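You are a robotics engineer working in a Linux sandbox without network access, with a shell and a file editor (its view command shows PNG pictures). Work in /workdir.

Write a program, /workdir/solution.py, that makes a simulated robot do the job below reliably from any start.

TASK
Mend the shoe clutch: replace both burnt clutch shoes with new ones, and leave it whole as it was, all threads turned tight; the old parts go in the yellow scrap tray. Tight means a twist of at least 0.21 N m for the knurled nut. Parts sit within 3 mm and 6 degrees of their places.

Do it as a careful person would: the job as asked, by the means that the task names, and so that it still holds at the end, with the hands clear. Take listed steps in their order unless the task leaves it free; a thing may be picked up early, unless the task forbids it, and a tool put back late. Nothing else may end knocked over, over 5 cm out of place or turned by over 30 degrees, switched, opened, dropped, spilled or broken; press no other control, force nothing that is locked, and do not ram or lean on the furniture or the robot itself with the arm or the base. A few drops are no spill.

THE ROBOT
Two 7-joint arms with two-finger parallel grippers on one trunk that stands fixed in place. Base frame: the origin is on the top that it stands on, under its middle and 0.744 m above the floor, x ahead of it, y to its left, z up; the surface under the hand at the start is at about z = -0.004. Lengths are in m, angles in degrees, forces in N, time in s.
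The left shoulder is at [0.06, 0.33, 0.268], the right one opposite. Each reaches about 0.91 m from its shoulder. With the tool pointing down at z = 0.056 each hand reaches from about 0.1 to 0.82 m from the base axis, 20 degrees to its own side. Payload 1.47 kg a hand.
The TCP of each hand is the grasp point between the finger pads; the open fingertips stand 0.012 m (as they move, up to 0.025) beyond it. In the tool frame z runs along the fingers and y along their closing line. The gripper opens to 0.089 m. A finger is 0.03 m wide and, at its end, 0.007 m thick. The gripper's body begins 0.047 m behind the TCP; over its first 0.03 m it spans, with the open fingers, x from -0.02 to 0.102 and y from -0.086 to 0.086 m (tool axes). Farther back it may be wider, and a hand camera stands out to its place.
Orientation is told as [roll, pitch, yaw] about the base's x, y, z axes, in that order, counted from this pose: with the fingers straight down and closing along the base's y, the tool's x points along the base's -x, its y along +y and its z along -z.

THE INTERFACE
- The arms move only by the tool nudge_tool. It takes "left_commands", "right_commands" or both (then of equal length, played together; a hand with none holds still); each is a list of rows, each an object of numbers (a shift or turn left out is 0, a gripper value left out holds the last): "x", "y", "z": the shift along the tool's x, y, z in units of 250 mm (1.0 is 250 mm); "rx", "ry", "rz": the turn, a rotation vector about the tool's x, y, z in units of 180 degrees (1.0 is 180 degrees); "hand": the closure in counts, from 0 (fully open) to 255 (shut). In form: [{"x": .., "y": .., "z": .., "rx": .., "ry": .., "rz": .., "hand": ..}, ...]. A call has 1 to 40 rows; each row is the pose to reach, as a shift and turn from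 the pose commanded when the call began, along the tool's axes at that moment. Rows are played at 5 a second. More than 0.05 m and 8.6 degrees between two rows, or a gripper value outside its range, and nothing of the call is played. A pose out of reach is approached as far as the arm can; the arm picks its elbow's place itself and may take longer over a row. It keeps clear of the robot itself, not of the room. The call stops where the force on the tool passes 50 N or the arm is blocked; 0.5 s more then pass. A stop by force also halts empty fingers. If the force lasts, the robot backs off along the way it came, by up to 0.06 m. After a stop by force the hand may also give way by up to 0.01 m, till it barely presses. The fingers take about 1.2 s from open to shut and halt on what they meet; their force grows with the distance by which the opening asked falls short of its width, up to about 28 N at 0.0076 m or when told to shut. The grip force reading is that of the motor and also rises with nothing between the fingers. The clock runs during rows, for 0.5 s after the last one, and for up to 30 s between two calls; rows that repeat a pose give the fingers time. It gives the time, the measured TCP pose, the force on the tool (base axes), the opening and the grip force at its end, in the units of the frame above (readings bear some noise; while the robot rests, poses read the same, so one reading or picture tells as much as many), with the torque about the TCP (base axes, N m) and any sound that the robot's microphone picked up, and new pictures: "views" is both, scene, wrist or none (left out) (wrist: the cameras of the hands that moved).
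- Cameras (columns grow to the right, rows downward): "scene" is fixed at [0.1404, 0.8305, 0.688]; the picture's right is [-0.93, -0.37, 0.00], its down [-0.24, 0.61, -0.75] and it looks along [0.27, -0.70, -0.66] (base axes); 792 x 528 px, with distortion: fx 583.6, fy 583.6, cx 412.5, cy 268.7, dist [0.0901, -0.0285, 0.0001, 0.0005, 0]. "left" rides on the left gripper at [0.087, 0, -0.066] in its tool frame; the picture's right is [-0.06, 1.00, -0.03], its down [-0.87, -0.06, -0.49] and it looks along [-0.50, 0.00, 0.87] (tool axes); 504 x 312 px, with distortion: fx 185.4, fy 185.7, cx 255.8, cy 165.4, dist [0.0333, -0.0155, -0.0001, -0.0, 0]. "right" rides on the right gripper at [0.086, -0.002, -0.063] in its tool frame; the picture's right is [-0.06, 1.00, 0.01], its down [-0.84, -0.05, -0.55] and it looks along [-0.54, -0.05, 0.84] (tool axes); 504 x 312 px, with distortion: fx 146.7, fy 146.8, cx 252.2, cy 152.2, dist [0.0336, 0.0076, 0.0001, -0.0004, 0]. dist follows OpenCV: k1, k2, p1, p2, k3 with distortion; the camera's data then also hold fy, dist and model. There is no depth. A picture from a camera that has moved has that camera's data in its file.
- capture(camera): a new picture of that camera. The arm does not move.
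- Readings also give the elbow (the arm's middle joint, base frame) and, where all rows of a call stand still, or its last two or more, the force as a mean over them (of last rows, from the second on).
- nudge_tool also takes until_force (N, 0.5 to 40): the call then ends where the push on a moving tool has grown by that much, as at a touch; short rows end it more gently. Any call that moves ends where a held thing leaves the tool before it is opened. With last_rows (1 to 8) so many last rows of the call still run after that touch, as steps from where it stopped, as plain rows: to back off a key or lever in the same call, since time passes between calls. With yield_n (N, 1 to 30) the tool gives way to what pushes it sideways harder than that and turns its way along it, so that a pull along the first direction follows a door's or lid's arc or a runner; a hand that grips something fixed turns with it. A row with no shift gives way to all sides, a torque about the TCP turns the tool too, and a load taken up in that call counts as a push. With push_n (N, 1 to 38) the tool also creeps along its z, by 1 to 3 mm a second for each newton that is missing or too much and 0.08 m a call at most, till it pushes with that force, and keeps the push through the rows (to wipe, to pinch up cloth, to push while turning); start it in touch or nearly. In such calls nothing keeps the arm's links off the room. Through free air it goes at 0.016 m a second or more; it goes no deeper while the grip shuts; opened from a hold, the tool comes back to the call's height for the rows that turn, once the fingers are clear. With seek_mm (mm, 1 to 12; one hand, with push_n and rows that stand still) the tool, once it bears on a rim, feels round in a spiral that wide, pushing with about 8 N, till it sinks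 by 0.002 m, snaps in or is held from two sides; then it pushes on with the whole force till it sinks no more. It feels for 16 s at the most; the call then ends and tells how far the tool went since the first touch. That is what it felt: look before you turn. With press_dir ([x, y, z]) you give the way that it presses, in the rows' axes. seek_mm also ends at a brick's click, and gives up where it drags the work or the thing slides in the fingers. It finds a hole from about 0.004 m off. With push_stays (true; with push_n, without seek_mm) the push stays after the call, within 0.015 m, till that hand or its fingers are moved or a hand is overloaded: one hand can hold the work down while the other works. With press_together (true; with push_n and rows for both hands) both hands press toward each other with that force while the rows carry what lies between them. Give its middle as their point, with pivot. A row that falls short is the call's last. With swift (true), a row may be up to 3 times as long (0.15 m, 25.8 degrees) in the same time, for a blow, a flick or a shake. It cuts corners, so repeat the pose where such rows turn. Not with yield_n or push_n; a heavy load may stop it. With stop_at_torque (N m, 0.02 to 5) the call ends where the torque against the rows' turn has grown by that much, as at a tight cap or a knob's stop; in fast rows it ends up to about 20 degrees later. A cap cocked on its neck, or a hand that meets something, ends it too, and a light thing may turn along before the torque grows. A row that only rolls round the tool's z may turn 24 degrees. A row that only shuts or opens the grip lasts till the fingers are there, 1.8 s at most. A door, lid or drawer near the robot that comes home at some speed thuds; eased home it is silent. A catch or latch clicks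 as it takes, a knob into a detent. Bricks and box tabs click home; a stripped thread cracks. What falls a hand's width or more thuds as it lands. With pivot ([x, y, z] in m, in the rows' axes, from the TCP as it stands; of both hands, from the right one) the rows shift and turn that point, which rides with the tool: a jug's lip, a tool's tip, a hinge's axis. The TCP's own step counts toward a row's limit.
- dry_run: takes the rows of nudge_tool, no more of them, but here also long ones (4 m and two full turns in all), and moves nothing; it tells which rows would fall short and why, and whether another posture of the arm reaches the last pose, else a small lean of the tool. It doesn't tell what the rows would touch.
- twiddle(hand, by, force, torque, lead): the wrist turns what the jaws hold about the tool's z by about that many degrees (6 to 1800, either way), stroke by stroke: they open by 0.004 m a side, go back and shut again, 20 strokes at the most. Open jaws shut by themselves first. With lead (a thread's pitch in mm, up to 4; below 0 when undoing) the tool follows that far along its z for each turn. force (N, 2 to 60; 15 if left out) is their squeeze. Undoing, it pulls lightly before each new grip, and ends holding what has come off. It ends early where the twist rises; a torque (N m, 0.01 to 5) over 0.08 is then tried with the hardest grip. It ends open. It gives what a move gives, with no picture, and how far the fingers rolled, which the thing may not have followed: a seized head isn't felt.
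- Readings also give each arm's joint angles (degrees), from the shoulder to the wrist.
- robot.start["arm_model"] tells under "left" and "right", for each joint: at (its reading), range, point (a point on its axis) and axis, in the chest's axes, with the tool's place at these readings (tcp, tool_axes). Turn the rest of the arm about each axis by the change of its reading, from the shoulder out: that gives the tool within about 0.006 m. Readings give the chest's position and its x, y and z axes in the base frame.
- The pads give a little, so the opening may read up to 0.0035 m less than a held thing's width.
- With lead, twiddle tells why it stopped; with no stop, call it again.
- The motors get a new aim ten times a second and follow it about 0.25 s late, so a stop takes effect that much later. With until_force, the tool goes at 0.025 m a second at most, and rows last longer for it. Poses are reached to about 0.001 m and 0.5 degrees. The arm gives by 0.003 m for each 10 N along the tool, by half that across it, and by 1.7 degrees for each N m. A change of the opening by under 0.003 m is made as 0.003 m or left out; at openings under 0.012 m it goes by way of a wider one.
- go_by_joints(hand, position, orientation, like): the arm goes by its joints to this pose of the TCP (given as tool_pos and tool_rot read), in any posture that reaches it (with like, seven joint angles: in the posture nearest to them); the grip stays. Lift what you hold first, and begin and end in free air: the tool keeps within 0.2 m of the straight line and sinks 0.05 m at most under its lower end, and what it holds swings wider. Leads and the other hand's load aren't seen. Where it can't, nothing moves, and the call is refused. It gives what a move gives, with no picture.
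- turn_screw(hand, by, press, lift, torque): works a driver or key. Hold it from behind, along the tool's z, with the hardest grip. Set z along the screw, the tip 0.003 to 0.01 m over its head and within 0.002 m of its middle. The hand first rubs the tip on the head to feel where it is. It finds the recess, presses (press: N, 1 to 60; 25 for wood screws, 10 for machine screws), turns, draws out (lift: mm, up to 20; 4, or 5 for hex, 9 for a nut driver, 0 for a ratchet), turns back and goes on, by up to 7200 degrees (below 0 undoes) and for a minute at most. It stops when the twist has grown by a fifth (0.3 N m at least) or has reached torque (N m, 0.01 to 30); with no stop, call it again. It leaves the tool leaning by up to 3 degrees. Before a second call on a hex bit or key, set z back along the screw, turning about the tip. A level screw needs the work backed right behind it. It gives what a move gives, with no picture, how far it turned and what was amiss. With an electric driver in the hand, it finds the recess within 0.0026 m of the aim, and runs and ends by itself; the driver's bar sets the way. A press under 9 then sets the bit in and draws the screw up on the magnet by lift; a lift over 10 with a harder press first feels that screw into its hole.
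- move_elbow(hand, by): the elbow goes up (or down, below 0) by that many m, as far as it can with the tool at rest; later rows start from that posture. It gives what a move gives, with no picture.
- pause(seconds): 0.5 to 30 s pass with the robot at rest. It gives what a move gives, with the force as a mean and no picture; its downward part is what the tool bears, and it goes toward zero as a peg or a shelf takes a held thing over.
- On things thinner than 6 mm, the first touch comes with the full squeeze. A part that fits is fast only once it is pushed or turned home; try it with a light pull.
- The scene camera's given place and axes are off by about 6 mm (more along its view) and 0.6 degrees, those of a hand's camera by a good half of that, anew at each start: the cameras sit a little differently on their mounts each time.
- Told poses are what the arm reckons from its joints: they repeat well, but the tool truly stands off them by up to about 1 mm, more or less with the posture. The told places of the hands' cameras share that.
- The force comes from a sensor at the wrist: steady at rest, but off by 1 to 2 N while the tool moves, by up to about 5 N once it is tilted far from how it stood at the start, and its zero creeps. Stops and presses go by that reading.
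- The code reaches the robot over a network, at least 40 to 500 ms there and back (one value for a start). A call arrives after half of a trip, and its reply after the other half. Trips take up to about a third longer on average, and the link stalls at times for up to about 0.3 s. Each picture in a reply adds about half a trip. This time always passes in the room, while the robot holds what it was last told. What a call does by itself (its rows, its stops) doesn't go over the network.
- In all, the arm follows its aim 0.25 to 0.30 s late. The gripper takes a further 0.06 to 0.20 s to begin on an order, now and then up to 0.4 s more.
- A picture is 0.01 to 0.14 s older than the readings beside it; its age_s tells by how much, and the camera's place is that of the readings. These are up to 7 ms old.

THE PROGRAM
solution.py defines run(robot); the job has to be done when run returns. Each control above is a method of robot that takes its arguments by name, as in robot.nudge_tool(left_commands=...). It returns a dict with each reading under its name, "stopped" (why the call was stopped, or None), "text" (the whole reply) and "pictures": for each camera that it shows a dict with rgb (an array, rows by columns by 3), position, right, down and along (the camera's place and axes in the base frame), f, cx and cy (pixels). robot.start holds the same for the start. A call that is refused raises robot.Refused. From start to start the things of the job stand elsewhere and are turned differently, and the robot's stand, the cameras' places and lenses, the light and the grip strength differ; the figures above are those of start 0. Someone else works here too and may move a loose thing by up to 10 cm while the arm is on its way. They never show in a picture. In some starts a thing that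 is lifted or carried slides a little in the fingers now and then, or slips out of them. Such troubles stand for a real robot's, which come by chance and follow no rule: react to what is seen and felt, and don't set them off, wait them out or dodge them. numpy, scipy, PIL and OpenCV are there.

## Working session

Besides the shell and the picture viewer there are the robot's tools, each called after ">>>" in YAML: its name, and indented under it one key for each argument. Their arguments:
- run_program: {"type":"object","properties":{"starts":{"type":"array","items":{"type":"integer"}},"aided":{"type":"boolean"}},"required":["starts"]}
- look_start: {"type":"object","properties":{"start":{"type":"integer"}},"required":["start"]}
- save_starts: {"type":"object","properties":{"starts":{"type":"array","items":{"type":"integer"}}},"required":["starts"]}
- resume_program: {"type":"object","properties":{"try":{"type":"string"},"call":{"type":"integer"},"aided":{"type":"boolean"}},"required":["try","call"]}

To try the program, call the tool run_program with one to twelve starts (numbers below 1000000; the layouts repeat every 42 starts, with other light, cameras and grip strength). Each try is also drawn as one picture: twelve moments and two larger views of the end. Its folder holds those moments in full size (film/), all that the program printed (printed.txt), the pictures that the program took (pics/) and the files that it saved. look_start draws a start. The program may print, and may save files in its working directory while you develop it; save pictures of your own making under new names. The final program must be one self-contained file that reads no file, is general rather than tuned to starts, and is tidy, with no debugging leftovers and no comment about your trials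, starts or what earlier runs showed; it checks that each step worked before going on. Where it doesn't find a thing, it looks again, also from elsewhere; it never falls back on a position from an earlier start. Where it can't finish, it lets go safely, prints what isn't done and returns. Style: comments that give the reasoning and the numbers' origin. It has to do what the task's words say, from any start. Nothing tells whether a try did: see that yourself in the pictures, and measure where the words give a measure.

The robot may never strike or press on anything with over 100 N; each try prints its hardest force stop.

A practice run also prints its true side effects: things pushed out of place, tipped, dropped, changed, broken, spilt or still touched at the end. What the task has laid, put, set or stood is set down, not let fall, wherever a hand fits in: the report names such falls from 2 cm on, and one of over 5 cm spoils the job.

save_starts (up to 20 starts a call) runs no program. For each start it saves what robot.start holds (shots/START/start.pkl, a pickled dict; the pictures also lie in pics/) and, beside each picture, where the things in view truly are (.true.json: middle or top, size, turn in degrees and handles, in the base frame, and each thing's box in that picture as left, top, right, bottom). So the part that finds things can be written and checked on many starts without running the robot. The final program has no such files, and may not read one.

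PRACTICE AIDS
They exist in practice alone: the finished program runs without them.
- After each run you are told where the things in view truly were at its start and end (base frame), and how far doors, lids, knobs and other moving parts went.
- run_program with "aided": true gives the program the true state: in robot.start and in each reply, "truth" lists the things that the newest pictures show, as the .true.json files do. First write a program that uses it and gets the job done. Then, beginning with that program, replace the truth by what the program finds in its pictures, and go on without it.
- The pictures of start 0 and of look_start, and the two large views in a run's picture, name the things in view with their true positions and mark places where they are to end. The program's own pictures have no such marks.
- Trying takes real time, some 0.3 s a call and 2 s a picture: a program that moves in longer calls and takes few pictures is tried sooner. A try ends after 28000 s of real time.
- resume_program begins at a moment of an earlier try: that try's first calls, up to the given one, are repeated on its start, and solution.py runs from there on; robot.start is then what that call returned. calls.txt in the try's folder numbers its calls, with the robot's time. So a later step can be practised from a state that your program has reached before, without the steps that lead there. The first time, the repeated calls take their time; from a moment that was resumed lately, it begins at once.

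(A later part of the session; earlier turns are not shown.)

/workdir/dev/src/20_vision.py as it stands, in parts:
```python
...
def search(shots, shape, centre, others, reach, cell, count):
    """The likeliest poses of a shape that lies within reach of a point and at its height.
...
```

>>> run_program:
  starts: [0,2,3,5,6,7]
  aided: true

```text
start 0: the program ran to its end; ended at 818 s after 340 calls; force stops 0; side effects: none; picture: runs/024_start0/film.png
truly, at the start (base frame, m): side plate middle [0.284, 0.101, 0.056], turned -90.0 degrees; clutch drum middle [0.285, 0.101, 0.055], turned -90.0 degrees; relined clutch shoe middle [0.305, -0.019, 0.006], turned -68.0 degrees; relined clutch shoe middle [0.233, -0.16, 0.006], turned -24.0 degrees; knurled nut middle [0.285, 0.101, 0.085], turned -90.0 degrees; burnt clutch shoe middle [0.301, 0.13, 0.04], turned 60.0 degrees; yellow scrap tray top [0.249, 0.406, 0.0], turned -97.0 degrees; leaflet middle [0.569, -0.004, 0.128], turned -97.0 degrees; yellow scrap tray middle [0.249, 0.406, 0.01], turned -97.0 degrees; wheel hood middle [0.291, -0.361, 0.067], turned -84.0 degrees
truly, at the end (base frame, m): side plate middle [0.284, 0.101, 0.056], turned -90.0 degrees; clutch drum middle [0.285, 0.101, 0.055], turned -89.0 degrees; relined clutch shoe middle [0.302, 0.071, 0.04], turned -60.0 degrees; relined clutch shoe middle [0.25, 0.102, 0.04], turned 179.0 degrees; knurled nut middle [0.285, 0.101, 0.085], turned 24.0 degrees; burnt clutch shoe middle [0.224, 0.409, 0.01], turned -7.0 degrees; burnt clutch shoe middle [0.271, 0.403, 0.01], turned -9.0 degrees; yellow scrap tray top [0.249, 0.406, 0.0], turned -97.0 degrees; leaflet middle [0.569, -0.004, 0.128], turned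 -97.0 degrees; yellow scrap tray middle [0.249, 0.406, 0.01], turned -97.0 degrees; wheel hood middle [0.291, -0.361, 0.067], turned -84.0 degrees
Note: the burnt shoe slipped out of the fingers; looking for it.
The nut took 0.36 N m.
The clutch is mended.

start 2: the program ran to its end; ended at 707 s after 322 calls; force stops 0; side effects: none; picture: runs/024_start2/film.png
truly, at the start (base frame, m): side plate middle [0.255, 0.206, 0.056], turned -92.0 degrees; clutch drum middle [0.255, 0.207, 0.055], turned -92.0 degrees; relined clutch shoe middle [0.292, -0.046, 0.006], turned 131.0 degrees; relined clutch shoe middle [0.131, 0.201, 0.006], turned 136.0 degrees; relined clutch shoe middle [0.22, 0.207, 0.04], turned 178.0 degrees; knurled nut middle [0.255, 0.207, 0.085], turned -92.0 degrees; burnt clutch shoe middle [0.271, 0.177, 0.04], turned -62.0 degrees; yellow scrap tray top [0.253, 0.517, 0.0], turned -105.0 degrees; leaflet middle [0.511, 0.171, 0.128], turned -76.0 degrees; yellow scrap tray middle [0.253, 0.517, 0.01], turned -105.0 degrees; wheel hood middle [0.284, -0.235, 0.067], turned -98.0 degrees
truly, at the end (base frame, m): side plate middle [0.255, 0.206, 0.056], turned -92.0 degrees; clutch drum middle [0.255, 0.207, 0.055], turned -91.0 degrees; relined clutch shoe middle [0.272, 0.176, 0.04], turned -63.0 degrees; relined clutch shoe middle [0.274, 0.237, 0.04], turned 59.0 degrees; relined clutch shoe middle [0.22, 0.207, 0.04], turned 178.0 degrees; knurled nut middle [0.255, 0.207, 0.085], turned -5.0 degrees; burnt clutch shoe middle [0.228, 0.522, 0.01], turned -15.0 degrees; burnt clutch shoe middle [0.276, 0.51, 0.01], turned 166.0 degrees; yellow scrap tray top [0.253, 0.517, 0.0], turned -105.0 degrees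; leaflet middle [0.511, 0.171, 0.128], turned -76.0 degrees; yellow scrap tray middle [0.253, 0.517, 0.01], turned -105.0 degrees
The nut took 0.40 N m.
The clutch is mended.

start 3: the program ran to its end; ended at 703 s after 299 calls; force stops 0; side effects: none; picture: runs/024_start3/film.png
truly, at the start (base frame, m): side plate middle [0.2, 0.172, 0.051], turned -143.0 degrees; clutch drum middle [0.201, 0.172, 0.049], turned -143.0 degrees; relined clutch shoe middle [0.254, 0.289, 0.0], turned 65.0 degrees; relined clutch shoe middle [0.121, 0.105, 0.0], turned 34.0 degrees; knurled nut middle [0.201, 0.172, 0.08], turned -143.0 degrees; yellow scrap tray top [0.441, 0.373, -0.006], turned -155.0 degrees; leaflet middle [0.422, -0.015, 0.123], turned -140.0 degrees; yellow scrap tray middle [0.441, 0.373, 0.004], turned -155.0 degrees
truly, at the end (base frame, m): side plate middle [0.2, 0.171, 0.051], turned -143.0 degrees; clutch drum middle [0.201, 0.172, 0.049], turned -144.0 degrees; relined clutch shoe middle [0.235, 0.176, 0.034], turned 6.0 degrees; relined clutch shoe middle [0.186, 0.14, 0.034], turned -113.0 degrees; relined clutch shoe middle [0.18, 0.2, 0.034], turned 127.0 degrees; knurled nut middle [0.201, 0.172, 0.08], turned -90.0 degrees; burnt clutch shoe middle [0.43, 0.397, 0.004], turned -65.0 degrees; burnt clutch shoe middle [0.451, 0.353, 0.004], turned -65.0 degrees; yellow scrap tray top [0.441, 0.373, -0.006], turned -155.0 degrees; leaflet middle [0.422, -0.015, 0.123], turned -140.0 degrees; yellow scrap tray middle [0.441, 0.373, 0.004], turned -155.0 degrees
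The nut took 0.36 N m.
The clutch is mended.

start 5: the program ran to its end; ended at 701 s after 282 calls; force stops 0; side effects: none; picture: runs/024_start5/film.png
truly, at the start (base frame, m): side plate middle [0.293, 0.115, 0.053], turned -99.0 degrees; clutch drum middle [0.293, 0.115, 0.051], turned -99.0 degrees; relined clutch shoe middle [0.119, -0.071, 0.002], turned -144.0 degrees; relined clutch shoe middle [0.212, -0.071, 0.002], turned 155.0 degrees; knurled nut middle [0.293, 0.115, 0.082], turned -99.0 degrees; burnt clutch shoe middle [0.314, 0.141, 0.036], turned 51.0 degrees; yellow scrap tray top [0.308, 0.399, -0.004], turned -114.0 degrees; leaflet middle [0.54, 0.121, 0.125], turned -100.0 degrees; yellow scrap tray middle [0.308, 0.399, 0.006], turned -114.0 degrees; wheel hood middle [0.219, -0.273, 0.064], turned -136.0 degrees
truly, at the end (base frame, m): side plate middle [0.293, 0.115, 0.053], turned -99.0 degrees; clutch drum middle [0.294, 0.115, 0.051], turned -99.0 degrees; relined clutch shoe middle [0.306, 0.082, 0.036], turned -69.0 degrees; relined clutch shoe middle [0.315, 0.142, 0.036], turned 51.0 degrees; relined clutch shoe middle [0.259, 0.12, 0.036], turned 171.0 degrees; knurled nut middle [0.293, 0.115, 0.082], turned 54.0 degrees; burnt clutch shoe middle [0.329, 0.392, 0.006], turned -23.0 degrees; burnt clutch shoe middle [0.284, 0.41, 0.006], turned -24.0 degrees; yellow scrap tray top [0.308, 0.399, -0.004], turned -114.0 degrees; leaflet middle [0.54, 0.121, 0.125], turned -100.0 degrees; yellow scrap tray middle [0.308, 0.399, 0.006], turned -114.0 degrees; wheel hood middle [0.219, -0.273, 0.064], turned -136.0 degrees
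The nut took 0.38 N m.
The clutch is mended.

start 6: the program ran to its end; ended at 481 s after 210 calls; force stops 0; side effects: none; picture: runs/024_start6/film.png
truly, at the start (base frame, m): side plate middle [0.253, 0.218, 0.053], turned -86.0 degrees; clutch drum middle [0.253, 0.219, 0.052], turned -86.0 degrees; relined clutch shoe middle [0.382, 0.118, 0.002], turned -3.0 degrees; relined clutch shoe middle [0.27, 0.025, 0.002], turned -152.0 degrees; knurled nut middle [0.253, 0.219, 0.082], turned -86.0 degrees; burnt clutch shoe middle [0.272, 0.191, 0.036], turned -56.0 degrees; burnt clutch shoe middle [0.268, 0.249, 0.036], turned 64.0 degrees; yellow scrap tray top [0.199, 0.511, -0.004], turned -75.0 degrees; leaflet middle [0.559, 0.135, 0.125], turned -93.0 degrees; wheel hood middle [0.315, -0.225, 0.064], turned -72.0 degrees; yellow scrap tray middle [0.199, 0.511, 0.006], turned -75.0 degrees; peg holder middle [0.391, -0.258, 0.009], turned -72.0 degrees; tool rest middle [0.408, -0.31, 0.032], turned -72.0 degrees
truly, at the end (base frame, m): side plate middle [0.252, 0.218, 0.059], turned -120.0 degrees; clutch drum middle [0.099, 0.109, 0.016], turned -80.0 degrees; relined clutch shoe middle [0.268, 0.25, 0.036], turned 64.0 degrees; relined clutch shoe middle [0.273, 0.19, 0.036], turned -57.0 degrees; relined clutch shoe middle [0.218, 0.216, 0.036], turned -176.0 degrees; knurled nut middle [0.135, 0.191, -0.001], turned -118.0 degrees; burnt clutch shoe middle [0.173, 0.504, 0.006], turned 15.0 degrees; burnt clutch shoe middle [0.217, 0.518, 0.006], turned 16.0 degrees; yellow scrap tray top [0.199, 0.511, -0.004], turned -75.0 degrees; wheel hood middle [0.315, -0.225, 0.064], turned -72.0 degrees; leaflet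 middle [0.559, 0.135, 0.125], turned -93.0 degrees
Note: the side plate slipped out of the fingers; looking for it.
Stopped: the side plate is not to be seen. Not done: put back the side plate, put back the drum, tighten the nut.

start 7: the program ran to its end; ended at 701 s after 302 calls; force stops 0; side effects: none; picture: runs/024_start7/film.png
truly, at the start (base frame, m): side plate middle [0.3, 0.121, 0.052], turned -101.0 degrees; clutch drum middle [0.301, 0.122, 0.05], turned -101.0 degrees; relined clutch shoe middle [0.294, -0.047, 0.001], turned -172.0 degrees; relined clutch shoe middle [0.168, 0.001, 0.001], turned -18.0 degrees; relined clutch shoe middle [0.267, 0.128, 0.035], turned 169.0 degrees; knurled nut middle [0.301, 0.122, 0.081], turned -101.0 degrees; burnt clutch shoe middle [0.323, 0.147, 0.035], turned 49.0 degrees; yellow scrap tray top [0.354, 0.428, -0.005], turned -112.0 degrees; leaflet middle [0.496, 0.076, 0.124], turned -94.0 degrees; yellow scrap tray middle [0.354, 0.428, 0.005], turned -112.0 degrees; wheel hood middle [0.258, -0.309, 0.063], turned -106.0 degrees
truly, at the end (base frame, m): side plate middle [0.301, 0.122, 0.052], turned -101.0 degrees; clutch drum middle [0.301, 0.122, 0.05], turned -101.0 degrees; relined clutch shoe middle [0.324, 0.148, 0.035], turned 49.0 degrees; relined clutch shoe middle [0.313, 0.088, 0.035], turned -71.0 degrees; relined clutch shoe middle [0.267, 0.128, 0.035], turned 169.0 degrees; knurled nut middle [0.301, 0.122, 0.081], turned -15.0 degrees; burnt clutch shoe middle [0.377, 0.421, 0.005], turned -23.0 degrees; burnt clutch shoe middle [0.331, 0.437, 0.005], turned 158.0 degrees; yellow scrap tray top [0.354, 0.428, -0.005], turned -112.0 degrees; leaflet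 middle [0.496, 0.076, 0.124], turned -94.0 degrees; yellow scrap tray middle [0.354, 0.428, 0.005], turned -112.0 degrees
The nut took 0.32 N m.
The clutch is mended.
```

```bash
cd /workdir; cat dev/t_all.txt | cut -c1-200; cat > dev/n.sh <<'E'
#!/bin/bash
# usage: dev/n.sh RUN FROM TO  : notes of these calls
awk -F'[][]' -v a=$2 -v b=$3 '$2>=a && $2<=b' /workdir/runs/$1/notes.txt | sed 's/  */ /g; s/\[ /[/g; s/ \]/]/g' | cut -c1-${4:-200}
E
chmod +x dev/n.sh; dev/n.sh 024_start6 190 210
```

```text
0 nR11N-175 >p dR10>p sR29>p bL46>T bL26>T nL21>C nR45>C sR4>C dR9>C nR13>C nR15N175  | 43 calls 2619 deg 5s
1 nR28N-175 >p dR8>p sR30>p bL24>T bL22>T nL19>C nL39>C sR6>C dR9>C nR9>C nR12N175  | 44 calls 3182 deg 5s
2 nR11N-175 >p dR9>p sR31>p bL33>T bL47>T nR21>C nR50>C sR6>C dR10>C nR15>C nR3N175  | 52 calls 3153 deg 7s
3 nR28N-175 >p dR9>p sR29>p bL60>T bL51>T nR18>C nR49>C sR7>C dR12>C nR6>C nR11N175  | 52 calls 3611 deg 9s
4 nR4N-175 >p dR10>p sR30>p bL76>T bL218>T nR29>C nL196>C sR4>C dR10>C nR12>C nR26N175  | 61 calls 3812 deg 10s
5 nR11N-175 >p dR10>p sR30>p bL26>T bL27>T nR32>C nL22>C sL7>C dL10>C nL12>C nL25N175  | 43 calls 2768 deg 17s
6 nR11N-175 >p dR9>p sR30>p bL29>T bL81>T nR25>C nR23>C sR8>C dR11>C nR5>C nR13N175  | 53 calls 3425 deg 20s
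7 nR28N-175 >p dR9>p sR29>p bL39>T bL21>T nR22>C nL23>C sR6>C dR8>C nR6>C nR14N175  | 53 calls 2962 deg 7s
8 nR28N-175 >p dR10>p sR31>p bL42>T bL24>T nR157>C  !!fit the new shoes: no hand has room to move the new shoe | 33 calls 2307 deg 7s
9 nR11N-175 >p dR9>p sR28>p bL18>T bL65>T nR18>C nR53>C sR6>C dR11>C nR10>C nR20N175  | 43 calls 2860 deg 6s
10 nR26N-175 >p dR11>p sR29>p bL61>T bL60>T nR18>C nL20>C sR7>C dR13>C nR17>C nR4N175  | 61 calls 3514 deg 45s
11 nR10N-175 >p dR10>p sR31>p bL20>T bL21>T nR21>C nL70>C sL4>C dR11>C nR13>C nR23N175  | 46 calls 2795 deg 9s
12 nR7N-175 >p dR9>p sR29>p bL60>T bL156>T nR20>C nR36>C sR3>C dR13>C nR7>C nR40N175  | 49 calls 2917 deg 9s
13 nR29N-175 >p dR9>p sR29>p bR19>T bR26>T nR17>C nL76>p nL22>C sL7>C dR23>C nR6>C nR14N175  | 51 calls 3225 deg 13s
14 nR27N-175 >p dR11>p sR31>p bL24>T bL41>T nR24>C nR22>C sR4>C dR13>C nR7>C nR17N175  | 47 calls 3159 deg 5s
15 nR27N-175 >p dR8>p sR29>p bL18>T bL29>T nR21>C nR32>C sR3>C dR12>C nR6>C nR16N175  | 50 calls 2972 deg 5s
16 nL8N-175 >p dR10dR11dL14>p sR34sL36>p bL15>T bL34>T nL22>C nR21>p nR31>p nL167>C sL5>C dL10>C nL7>C nL17N175  | 45 calls 2554 deg 16s
17 nR7N-175 >p dR10>p sR28>p bL67>T bL140>T nR19>C nR62>p nR21>C sR3>C dR13>C nR7>C nR30N175  | 65 calls 3032 deg 30s
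18 nR28N-175 >p dR8>p sR31>p bL19>T bL78>T nR24>C nL25>C sR6>C dR11>C nR11>C nR20N175  | 52 calls 3351 deg 7s
19 nR28N-175 >p dR10>p sR30>p bL18>T bL23>T nR19>C nR22>C sR6>C dR11>C nR8>C nR9N175  | 52 calls 2873 deg 5s
20 nR28N-175 >p dR9>p sR28>p bL19>T bL23>T nR34>C nR18>C sR3>C dR9>C nR7>C nR18N175  | 47 calls 2590 deg 4s
21 nR11N-175 >p dR11>p sR31>p bL19>T bL26>T nR26>C nR19>C sR6>C dR10>C nR5>C nR11N175  | 45 calls 2449 deg 5s
22 nL7N-175 >p dL9>p sR28>p bL24>T bL25>T nL80>p nL15>C nR28 !!fit the new shoes: there is no place for the new shoe | 33 calls 1968 deg 23s
23 nR11N-175 >p dR11>p sR30>p bL129>T bL126>T nL165>C nR78>C sR6>C dR30>C nR7>C nR19N175  | 50 calls 3302 deg 10s
24 nR28N-175 >p dR9>p sR29>p bL31>T bL25>T nL51>p nL21>C nR22>C sR5>C dR10>C nR5>C nR7N175  | 50 calls 3186 deg 9s
25 nR11N-175 >p dR10>p sR30>p bL30>T bL19>T nR90>p nR21>C nL17>C sR7>C dR10>C nR6>C nR18N175  | 56 calls 3064 deg 12s
26 nR8N-175 >p dR10>p sR30>p bL28>T bL82>T nR56>C nR77>p nR21>C sR6>C dR11>C nR6>C nR8N175  | 45 calls 2775 deg 12s
27 nR8N-175 >p dR8>p sR29>p bL103>T bL147>T nR18>C nR28>C sR7>C dR10>C nR6>C nR7N175  | 59 calls 3471 deg 12s
28 nR28N-175 >p dR10>p sR29>p bL28>T bL20>T nR18>C nR67>C sR6>C dR12>C nR8>C nR18N175  | 52 calls 3127 deg 8s
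29 nR27N-175 >p dR8>p sR29>p bL20>T bL19>T nR28>C nL22>C sL6>C dL9>C nR8>C nR16N175  | 46 calls 2962 deg 6s
30 nR11N-175 >p dR10>p sR30>p bL20>T bL22>T nR60>C nL109nR127>p nL32>C sL3>C dL9>C nR8>C nR12N175  | 53 calls 3182 deg 36s
31 nR6N-175 >p dR8>p sR29>p bL65>T bL157>T nR18>C nR38>C sR45>C dR9>C nR6>C nR9N175  | 63 calls 3818 deg 16s
32 nR28N-175 >p dR10>p sR30>p bL20>T bL97>T nR61>C sR4>C dR8>C nR20>C nR21N175  | 45 calls 2762 deg 5s
33 nR9N-175 >p dR21dR28>p sR36>p bL124>T bL195>T nR28>C nL126>C sR9>C dR10>C nR9>C nR30N175  | 79 calls 4719 deg 43s
34 nR28N-175 >p dR9>p sR31>p bL27>T bL34>T nR42>C nR43>C sR4>C dR12>C nR5>C nR12N175  | 49 calls 3351 deg 6s
35 nR9N-175 >p dR9>p sR29>p bL95>T bL131>T nL65>C nR24>C sR7>C dR11>C nR7>C nR24N175  | 53 calls 2994 deg 6s
36 nR11N-175 >p dR9>p sR31>p bL28>T bL78>T nR19>C nR32>C sR7>C dR9>C nR8>C nR23N175  | 49 calls 2842 deg 6s
37 nR7N-175 >p dR9>p sR30>p bL80>T bL145>T nR19>C nR23>C sR5>C dR11>C nR7>C nR11N175  | 63 calls 3328 deg 15s
38 nR30N-175 >p dR9>p sR30>p bL18>T bL23>T nR20>C nL19>C sL14>C dR12>C nR9>C nR8N175  | 44 calls 2773 deg 6s
39 nR28N-175 >p dR9>p sR28>p bL32>T bL23>T nR87>p nR20>C nR26>C sR5>C dR12>C nR6>C nR19N175  | 50 calls 3401 deg 11s
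40 nR11N-175 >p dR8>p sR29>p bL27>T bL49>T nR19>C nR97>C sR10>C dR11>C nR6>C nR10N175  | 54 calls 3182 deg 7s
41 nR28N-175 >p dR8>p sR31>p bL19>T bL48>T nL26>C nR26>C sR5>C dR11>C nR13>C nR22N175  | 51 calls 3001 deg 6s
[190] t=439.2 play right 16 [0.66 -0.13 61.74 -0. -0.1 0.24] None {'until_force': 5} -> z 21.70 gap 46.40 F [-0.1 0.2 0.2] T 0.02 j7 -102.60 
[191] t=440.9 play right 3 [0. 0. 0. 0. 0. 0.] 0 {} -> z 22.10 gap 32.80 F [-0.1 0.2 0.1] T 0.01 j7 -102.40 
[191] t=440.9 reached True side plate right cost 5.49 [390.34 270.59 -8.01]
[192] t=444.2 play right 13 [-0.53 0.11 -60.99 -0. 0. -0.] None {'until_force': 12} -> z 83.10 gap 32.80 F [0. -0.1 -2.2] T 0.00 j7 -102.30 
[195] t=448.6 go_by_joints stopped (right hand): the held thing left the tool; the commanded pose is now the measured one
[196] t=450.8 play right 3 [0. 0. 0. 0. 0. 0.] 46 {} -> z 134.70 gap 46.10 F [-0.3 0.5 0.] T 0.00 j7 -96.50 
[199] t=454.0 track side plate False [0. 0. 0. 0.] ev 0.00 | true-est [-0.44 -1.34 61.47] yaw -3.9 h 13
[202] t=460.7 track side plate False [0. 0. 0. 0.] ev 0.00 | true-est [-0.44 -1.34 61.47] yaw -3.9 h 13
[205] t=467.1 track side plate False [0. 0. 0. 0.] ev 0.00 | true-est [-0.44 -1.34 61.47] yaw -3.9 h 13
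[208] t=474.2 track side plate False [0. 0. 0. 0.] ev 0.00 | true-est [-0.44 -1.34 61.47] yaw -3.9 h 13
[209] t=478.8 play left 3 [0. 0. 0. 0. 0. 0.] 96.40 {} -> z 371.40 gap 86.40 F [-0.1 0.5 -0.5] T 0.01 j7 7.30 
[210] t=480.5 play right 3 [0. 0. 0. 0. 0. 0.] 56.10 {} -> z 400.00 gap 56.00 F [0.2 0.3 -0.1] T 0.01 j7 0.00 
[210] t=480.5 cpu 44 s
```

```bash
cd /workdir && cat > dev/odd.py <<'E'
"""what was out of the ordinary in runs"""
import sys, re, glob, numpy as np
def vec(s): return np.array([float(x) for x in s.split()])
for d in sorted(set(x for a in sys.argv[1:] for x in glob.glob('/workdir/runs/'+a))):
    print('==', d.split('/')[-1])
    for l in open(d+'/notes.txt'):
        l = re.sub(r' +', ' ', l.strip()).replace('[ ', '[').replace(' ]', ']'); v = [vec(x) for x in re.findall(r'\[([-\d. e]+)\]', l)][1:]
        odd = False
        if ' in hand ' in l: odd = np.abs(v[0][:3]).max() > 1.6 or np.abs(v[0][3:]).max() > 2.6 or float(re.search(r'ev ([-\d.]+)', l)[1]) < .55 or (len(v) > 1 and np.abs(v[1][:2]).max() > 2.6)
        elif ' track ' in l: odd = 'True' in l and (np.abs(v[0][:2]).max() > 4 or abs(v[0][3]) > 4 or (len(v) > 1 and np.abs(v[1][:2]).max() > 4))
        elif ' realign ' in l: odd = np.abs(v[0]).max() > 1.5
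        elif ' lower ' in l: odd = 'False' in l or abs(v[0][2]) > 1.7
        elif ' play ' in l: odd = 'seek' in l or np.abs(v[1]).max() > 11
        elif 'reached' in l: odd = 'False' in l
        elif 'REACH' in l or 'BROUGHT' in l or 'torque grew' in l: pass
        else: odd = True
        if odd: print('  ', l[:190])
E
python3 dev/odd.py '024_*'
```

```text
== 024_start0
   [95] t=238.3 in hand drum [-2.62 0.1 -0.61 -0.02 5.67 -0.13] ev 0.75 gap 32.10 | true-est [-2.13 -1.86 -7.32] yaw -0.3 h 60
   [134] t=321.7 nudge_tool stopped in row 16 (left hand): the held thing left the tool; the commanded pose is now the measured one
   [141] t=335.3 track burnt shoe True [209.19 -73.83 0. 82.13] ev 0.62 | true-est [4.04 3.51 0.78] yaw -9.8 h 20
   [143] t=342.6 track burnt shoe True [0.45 0.86 0. 0.33] ev 0.64 | true-est [4.92 3.9 0.78] yaw -10.2 h 20
   [148] t=356.4 reached False burnt shoe left cost 42.19 [470.08 275.1 -4.78]
   [150] t=357.6 track burnt shoe True [-3.25 2.07 0. -13.09] ev 0.67 | true-est [5.63 2.53 0.78] yaw -10.1 h 20
   [150] t=357.6 reached False burnt shoe left cost 14.34 [471.37 271.47 -4.78]
   [152] t=360.4 track burnt shoe True [0.26 -0.02 0. -0.01] ev 0.71 | true-est [5.78 2.32 0.78] yaw -10.1 h 20
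   [158] t=375.1 in hand burnt shoe [0.05 0.15 1.6 -0.38 -0.01 9.75] ev 0.57 gap 75.60 | true-est [-0.92 -1.08 -0.53] yaw -2.1 h 21
   [177] t=413.1 in hand burnt shoe [0.28 -0.07 1.65 0.08 -4.61 -0.22] ev 0.84 gap 77.10 | true-est [1.45 -0.31 -2.4] yaw 0.2 h 26
   [211] t=505.6 nudge_tool the right tool went since the first touch: [-0.0006, 0.0006, -0.0022]
   [211] t=505.6 play right 3 [0. 0. 0. 0. 0. 0.] None {'push_n': 8, 'seek_mm': 3} -> z 47.60 gap 77.10 F [3. -10. 8.5] T 0.17 j7 -60.30
   [212] t=506.6 play right 1 [-0.01 0. 1.44 -0. 0. -0.] None {'until_force': 5} -> z 47.50 gap 77.10 F [1.9 -10.8 11.2] T -0.03 j7 -60.40
   [212] t=506.6 lower new shoe True [-1.36 0.14 -2.67 0.06 0.02 -0.48] | true-est [0.25 -0.16 3.27] yaw 0.3 h 20
   [225] t=533.2 reached False side plate right cost 12.71 [304.77 262.23 -4.71]
   [227] t=534.6 track side plate True [33.34 82.38 0. -1.08] ev 0.95 | true-est [0.32 -0.45 0.71] yaw -0.6 h 13
   [227] t=534.6 reached False side plate right cost 0.26 [216.68 250.45 -4.71]
   [340] t=818.3 cpu 44 s
== 024_start2
   [139] t=296.2 in hand burnt shoe [-0.32 -0.18 0.92 0.09 -3.82 0.13] ev 0.83 gap 77.20 | true-est [-0.16 -0.57 -1.64] yaw -0.5 h 22
   [164] t=343.2 track drum True [-34.83 -69.89 0. -0.09] ev 0.88 | true-est [0.34 -0.58 1.02] yaw -0.3 h 47
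   [164] t=343.2 reached False new shoe right cost 48.14 [130.94 201.7 -5.1]
   [203] t=426.4 in hand new shoe [-0.29 0.09 0.27 0.06 5.41 0.26] ev 0.88 gap 77.20 | true-est [0.21 -0.24 -1.59] yaw -0.1 h 23
   [224] t=474.0 nudge_tool the right tool went since the first touch: [-0.0005, -0.0008, -0.0012] | stopped in row 3 (right hand): it sank and bears again, or is held from two sides; the comma
   [224] t=474.0 play right 3 [0. 0. 0. 0. 0. 0.] None {'push_n': 8, 'seek_mm': 3} -> z 81.00 gap 32.80 F [1.1 0.3 -0.6] T 0.00 j7 -31.70 STOP
   [226] t=482.0 nudge_tool the right tool went since the first touch: [-0.0001, -0.0014, -0.0004] | stopped in row 3 (right hand): it sank and bears again, or is held from two sides; the comma
   [226] t=482.0 play right 3 [0. 0. 0. 0. 0. 0.] None {'push_n': 8, 'seek_mm': 3} -> z 80.50 gap 32.80 F [1.8 1.1 -1.8] T -0.05 j7 -32.80 STOP
   [227] t=483.3 lower side plate True [0.42 -0.29 2.42 -1.83 -0.05 0.31] | true-est [-0.72 -0.64 -1.5] yaw 0.3 h 13
   [322] t=706.8 cpu 46 s
== 024_start3
   [81] t=203.1 lower nut True [0.13 0.5 1.86 -0.02 -0.14 0.4] | true-est [-0.3 -2.1 -2.3] yaw -0.4 h 14
   [173] t=396.4 play right 3 [0. 0. 0. 0. 0. 0.] 0 {} -> z 14.90 gap 0.00 F [-0.4 -1.7 11.6] T 0.02 j7 -131.40
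   [175] t=402.7 reached False new shoe right cost 45.73 [121.55 105.74 -9.97]
   [177] t=403.7 track new shoe True [-70.53 9.12 0. 0.86] ev 0.98 | true-est [0.06 -0.92 -0.03] yaw 0.2 h 20
   [177] t=403.7 reached False new shoe right cost 27.47 [57.94 73.92 -9.97]
   [299] t=703.0 cpu 42 s
== 024_start5
   [90] t=235.7 in hand drum [-1.44 -0.01 -0.72 -0.03 2.63 0.23] ev 0.68 gap 30.70 | true-est [-1.51 -0.78 -4.29] yaw 0.4 h 56
   [282] t=700.5 cpu 42 s
== 024_start6
   [85] t=223.7 lower nut True [-0.45 0.12 1.75 -0.29 0.36 0.3] | true-est [0.01 -0.28 -1.3] yaw -0.3 h 14
   [115] t=280.2 in hand side plate [1.77 -0.55 1.24 0.5 0.37 0.31] ev 0.74 gap 32.80 | true-est [-0.35 -0.67 -0.29] yaw 0.2 h 14
   [137] t=331.9 lower burnt shoe True [-0.04 -0.11 2.06 -0.36 -0.03 0.26] | true-est [-2.35 -1.17 -1.45] yaw 0.4 h 22
   [195] t=448.6 go_by_joints stopped (right hand): the held thing left the tool; the commanded pose is now the measured one
   [210] t=480.5 cpu 44 s
== 024_start7
   [13] t=23.3 REFUSED go_by_joints it found no way there; nothing moved
   [227] t=507.8 in hand nut [0.27 -0.22 0.02 0.26 0.9 -0.07] ev 0.52 gap 29.70 | true-est [-0.46 0.1 0.03] yaw -0.4 h 14
   [302] t=701.1 cpu 43 s
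```

```bash
cd /workdir && dev/n.sh 024_start0 203 215 | grep -v "track.*False"; echo; dev/n.sh 024_start2 219 231 | grep -v "track.*False"; echo; dev/n.sh 024_start0 131 136; dev/n.sh 024_start0 93 100 | grep -v track
```

```text
[203] t=471.5 play right 16 [0.63 -0.08 62. 0. 0. -0.32] None {'until_force': 5} -> z 15.70 gap 86.40 F [0.4 0.4 1.] T 0.02 j7 -112.10 
[204] t=473.2 play right 3 [0. 0. 0. 0. 0. 0.] 0 {} -> z 15.90 gap 77.10 F [0.8 0.4 1.3] T 0.03 j7 -112.10 
[204] t=473.2 reached True new shoe right cost 45.52 [234.06 -160.47 -4.77]
[205] t=476.7 play right 13 [0. 0. -61.69 0. 0. 0.] None {'until_force': 12} -> z 77.90 gap 77.10 F [0.7 0.6 -0.7] T 0.01 j7 -111.90 
[208] t=481.6 in hand new shoe [0.38 0.07 0.4 -0.16 0.02 0.17] ev 0.84 gap 77.10 | true-est [-0.47 0.29 0.26] yaw -0.2 h 20
[208] t=481.6 realign right [-0.05 -0.24 -0.04] -0.09 -> [284.7 101.16 -4.6]
[209] t=483.4 play right 2 [-0.57 -0.45 -0.49 0.26 -0.12 0.02] None {} -> z 127.90 gap 77.10 F [0.4 0.4 -0.4] T 0.02 j7 -61.50 
[209] t=483.4 BROUGHT [302.31 70.91 29.4] -59.79
[210] t=486.8 play right 22 [0.27 -0.3 81.73 0.16 -0.02 0.02] None {'until_force': 5} -> z 74.80 gap 77.10 F [0.4 0.3 -0.4] T 0.02 j7 -61.70 STOP
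[211] t=505.6 nudge_tool the right tool went since the first touch: [-0.0006, 0.0006, -0.0022]
[211] t=505.6 play right 3 [0. 0. 0. 0. 0. 0.] None {'push_n': 8, 'seek_mm': 3} -> z 47.60 gap 77.10 F [3. -10. 8.5] T 0.17 j7 -60.30 
[212] t=506.6 play right 1 [-0.01 0. 1.44 -0. 0. -0.] None {'until_force': 5} -> z 47.50 gap 77.10 F [1.9 -10.8 11.2] T -0.03 j7 -60.40 
[212] t=506.6 lower new shoe True [-1.36 0.14 -2.67 0.06 0.02 -0.48] | true-est [0.25 -0.16 3.27] yaw 0.3 h 20
[213] t=508.6 play right 3 [0. 0. 0. 0. 0. 0.] 86 {} -> z 47.40 gap 86.40 F [0.6 0.3 1.4] T 0.01 j7 -60.30 
[214] t=512.8 play right 17 [-0.14 -0.14 -80.19 -0. 0. 0.] None {'until_force': 10} -> z 124.70 gap 86.40 F [0.5 0.4 1.2] T 0.02 j7 -61.50 
[215] t=512.8 track new shoe True [-0.67 -0.07 0. -0.28] ev 0.72 | true-est [0.08 -0.46 0.6] yaw 0.1 h 20
[215] t=512.8 REACH side plate right cost 12.71 [304.37 262.84 -4.71]

[221] t=458.1 in hand side plate [0.13 -0.05 -0.54 0.07 0.28 0.06] ev 0.81 gap 32.80 | true-est [-0.95 -0.45 0.62] yaw -0.3 h 13
[221] t=458.1 realign right [-0.14 -0.07 -0.1] -0.07 -> [255.13 206.34 -4.93]
[222] t=460.2 play right 2 [1.21 -0.63 0.21 -0.07 -0.28 -0.09] None {} -> z 137.00 gap 32.80 F [1.3 0.3 -2.] T 0.00 j7 -32.90 
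[222] t=460.2 BROUGHT [255.13 206.34 49.07] 178.42
[223] t=463.9 play right 18 [-1.7 0.32 62.9 -0.07 -0.28 0.01] None {'until_force': 5} -> z 82.50 gap 32.80 F [0.7 0.3 -1.4] T 0.01 j7 -32.20 STOP
[224] t=474.0 nudge_tool the right tool went since the first touch: [-0.0005, -0.0008, -0.0012] | stopped in row 3 (right hand): it sank and bears again, or is held from two sides; the commanded pose 
[224] t=474.0 play right 3 [0. 0. 0. 0. 0. 0.] None {'push_n': 8, 'seek_mm': 3} -> z 81.00 gap 32.80 F [1.1 0.3 -0.6] T 0.00 j7 -31.70 STOP
[225] t=475.3 play right 5 [-0.01 -0.04 6.91 0. 0. -0.] None {'until_force': 5} -> z 81.00 gap 32.80 F [1. 0.6 -1.6] T -0.00 j7 -31.80 STOP
[226] t=482.0 nudge_tool the right tool went since the first touch: [-0.0001, -0.0014, -0.0004] | stopped in row 3 (right hand): it sank and bears again, or is held from two sides; the commanded pose 
[226] t=482.0 play right 3 [0. 0. 0. 0. 0. 0.] None {'push_n': 8, 'seek_mm': 3} -> z 80.50 gap 32.80 F [1.8 1.1 -1.8] T -0.05 j7 -32.80 STOP
[227] t=483.3 play right 5 [-0.17 -0.06 6.42 -0. 0. -0.] None {'until_force': 5} -> z 80.50 gap 32.80 F [1.1 0.4 -1.7] T -0.00 j7 -32.80 STOP
[227] t=483.3 lower side plate True [0.42 -0.29 2.42 -1.83 -0.05 0.31] | true-est [-0.72 -0.64 -1.5] yaw 0.3 h 13
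[228] t=484.9 play right 3 [0. 0. 0. 0. 0. 0.] 46 {} -> z 80.50 gap 46.40 F [0.9 0.1 0.3] T -0.00 j7 -32.80 
[229] t=487.9 play right 12 [1.47 0.49 -56.2 0. 0. -0.] None {'until_force': 10} -> z 136.80 gap 46.40 F [0.9 0. 0.3] T -0.00 j7 -32.90 
[230] t=487.9 track side plate True [-0.23 -0.17 0. -1.04] ev 0.80 | true-est [-0.36 -0.51 0.93] yaw 0.6 h 13
[230] t=487.9 REACH drum right cost 11.96 [75.35 109.26 -5.02]

[131] t=310.9 play left 2 [0.02 -0.23 -0.09 0. 0. 0.25] None {} -> z 127.40 gap 86.40 F [0.2 -0.1 0.3] T 0.01 j7 99.90 
[132] t=315.5 play left 19 [0.16 -0.06 77.69 -0.1 0. 0.15] None {'until_force': 5} -> z 50.00 gap 86.40 F [-0.1 0.1 0.3] T 0.01 j7 98.90 
[133] t=317.3 play left 3 [0. 0. 0. 0. 0. 0.] 0 {} -> z 50.30 gap 77.10 F [-0.6 0.3 2.8] T 0.01 j7 98.80 
[133] t=317.3 reached True burnt shoe left cost 23.01 [301.84 131.83 29.34]
[134] t=321.7 nudge_tool stopped in row 16 (left hand): the held thing left the tool; the commanded pose is now the measured one
[135] t=324.1 play left 3 [0. 0. 0. 0. 0. 0.] 86 {} -> z 126.90 gap 86.40 F [0.1 0.1 0.3] T 0.00 j7 98.80 
[93] t=235.9 play left 16 [-0.13 0. -76.52 -0. 0. -0.] None {'until_force': 12} -> z 167.00 gap 32.10 F [0.1 0.1 -4.5] T -0.01 j7 44.40 
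[95] t=238.3 in hand drum [-2.62 0.1 -0.61 -0.02 5.67 -0.13] ev 0.75 gap 32.10 | true-est [-2.13 -1.86 -7.32] yaw -0.3 h 60
[96] t=240.3 play left 3 [2.07 0.18 1.05 -0.18 -5.87 0.14] None {} -> z 116.50 gap 32.10 F [0.2 0.1 -4.1] T -0.00 j7 96.40 
[97] t=240.3 in hand drum [0.27 -0.05 0.42 0.08 0.13 0.11] ev 0.79 gap 32.10 | true-est [-0.6 -0.14 -0.52] yaw 0.0 h 48
[98] t=242.1 play left 2 [0.21 0.13 -0.73 0.34 0.09 -0.08] None {} -> z 117.00 gap 32.10 F [0.1 0.1 -4.1] T -0.00 j7 96.40 
[98] t=242.1 BROUGHT [144.83 81.53 -4.74] 60.00
[99] t=246.5 play left 19 [6.71 0.34 65.41 -0.26 -0.01 -0.08] None {'until_force': 5} -> z 55.70 gap 32.10 F [0.3 0.2 -3.2] T 0.00 j7 92.80 STOP
[99] t=246.5 lower drum True [-0.33 -0.38 0.45 0.05 -0.03 -0.09] | true-est [0.01 -0.06 0.28] yaw 0.1 h 47
[100] t=248.3 play left 3 [0. 0. 0. 0. 0. 0.] 44 {} -> z 55.60 gap 43.50 F [-0.1 0.3 -0.1] T -0.01 j7 92.70 
```

```bash
cd /workdir && cat > dev/tr.py <<'E'
"""usage: tr.py RUN NAME FROM TO : the true places of a thing over these calls"""
import pickle,sys
L=pickle.load(open(f'/workdir/runs/{sys.argv[1]}/log.pkl','rb')); last=None
for i in range(int(sys.argv[3]),min(int(sys.argv[4])+1,len(L))):
    r=L[i][2]
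    if isinstance(r,dict):
        s=[(t['centre'],t['foot_top_z'],t['yaw'],t['size']) for t in r.get('truth') or [] if sys.argv[2] in t['name'] and 'centre' in t]
        if s!=last: print(i,L[i][0],r.get('time_s'),s,[l for l in r['text'].split('\n') if 'sound' in l or 'heard' in l])
        last=s
E
python3 dev/tr.py 024_start0 burnt 132 143; python3 dev/tr.py 024_start6 plate 191 199; python3 - <<'E'
import pickle
L=pickle.load(open('/workdir/runs/024_start0/log.pkl','rb'))
print(L[134][2]['text'][:1200]); print([t for t in L[143][2]['truth'] if 'burnt' in t['name']])
E
ls runs/024_start0/pics | grep png | tr '\n' ' '
```

```text
132 nudge_tool 315.5 [([0.302, 0.072, 0.04], [0.03, 0.05], -60.0, [0.035, 0.077, 0.02]), ([0.301, 0.13, 0.04], [0.03, 0.05], 60.0, [0.035, 0.077, 0.02])] []
133 nudge_tool 317.3 [([0.302, 0.072, 0.04], [0.03, 0.05], -60.0, [0.035, 0.077, 0.02]), ([0.301, 0.131, 0.04], [0.03, 0.05], 60.0, [0.035, 0.077, 0.02])] []
134 nudge_tool 321.7 [([0.302, 0.072, 0.04], [0.03, 0.05], -60.0, [0.035, 0.077, 0.02]), ([0.431, 0.291, 0.015], [-0.009, 0.039], 155.0, [0.035, 0.077, 0.02])] []
135 nudge_tool 324.1 [([0.302, 0.072, 0.04], [0.03, 0.05], -60.0, [0.035, 0.077, 0.02]), ([0.475, 0.279, 0.006], [-0.004, 0.016], 132.0, [0.035, 0.077, 0.02])] []
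191 nudge_tool 440.9 [([0.39, 0.27, -0.001], [-0.008, 0.005], -90.0, [0.094, 0.093, 0.013])] []
192 nudge_tool 444.2 [([0.39, 0.27, 0.06], [0.053, 0.066], -90.0, [0.094, 0.093, 0.013])] []
193 go_by_joints 445.5 [([0.39, 0.27, 0.059], [0.053, 0.066], -90.0, [0.094, 0.093, 0.013])] []
194 go_by_joints 447.1 [([0.281, 0.248, 0.117], [0.11, 0.124], -85.0, [0.094, 0.093, 0.013])] []
195 go_by_joints 448.6 [([0.252, 0.218, 0.059], [0.053, 0.066], -120.0, [0.094, 0.093, 0.013])] []
time_s: 321.7
left_tool_pos: [0.3029, 0.1343, 0.1269]
left_tool_rot: [0.1, 0.0, -120.3]
left_wrist_force: [0.0, 0.1, 0.1]
left_torque: [-0.01, -0.02, 0.01]
left_finger_gap: 0.0567
left_grasp_force: 1.2
left_joint angles: [39.4, -22.3, -0.6, 156.9, -0.3, 45.4, 98.8]
left_elbow: [0.0121, 0.37, 0.5591]
right_tool_pos: [0.4238, -0.1206, 0.3998]
right_tool_rot: [0.0, -0.1, -150.1]
right_wrist_force: [0.2, 0.3, 1.0]
right_torque: [-0.04, 0.01, 0.01]
right_finger_gap: 0.0465
right_grasp_force: 0.0
right_joint angles: [29.6, -9.7, 0.3, 99.1, 0.1, 90.7, 0.0]
right_elbow: [0.062, -0.3289, 0.5661]
left joints allow a turn about the tool's z of: [320.0, -120.0]
chest position: [-0.0001, 0.0, 0.2679]
chest axes: [[1.0, 0.0, 0.0], [0.0, 1.0, 0.0], [0.0, 0.0, 1.0]]
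stopped in row 16 (left hand): the held thing left the tool; the commanded pose is now the measured one
[{'name': 'burnt clutch shoe', 'centre': [0.302, 0.072, 0.04], 'size': [0.035, 0.077, 0.02], 'yaw': -60.0, 'tilt': 0, 'foot_top_z': [0.03, 0.05]}, {'name': 'burnt clutch shoe', 'centre': [0.475, 0.279, 0.006], 'size': [0.035, 0.077, 0.02], 'yaw': 132.0, 'tilt': 180, 'foot_top_z': [-0.004, 0.016]}]
000_left.png 000_right.png 000_scene.png 002_left.png 004_right.png 005_scene.png 008_right.png 011_right.png 013_right.png 018_left.png 022_left.png 024_right.png 029_right.png 032_right.png 037_left.png 041_left.png 045_left.png 105_left.png 107_left.png 113_left.png 115_left.png 122_left.png 124_left.png 130_left.png 133_right.png 136_right.png 139_right.png 147_right.png 153_right.png 155_right.png 157_right.png 161_left.png 171_right.png 174_left.png 176_left.png 184_left.png 186_left.png 193_left.png 195_left.png 197_left.png 203_left.png 206_left.png 214_left.png 216_left.png 221_left.png 224_left.png 231_left.png 237_left.png 240_right.png 248_right.png 256_right.png 261_right.png 269_right.png 272_right.png 279_right.png 285_right.png 290_left.png 298_left.png 304_left.png 306_left.png 313_left.png 319_left.png 321_left.png 
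```

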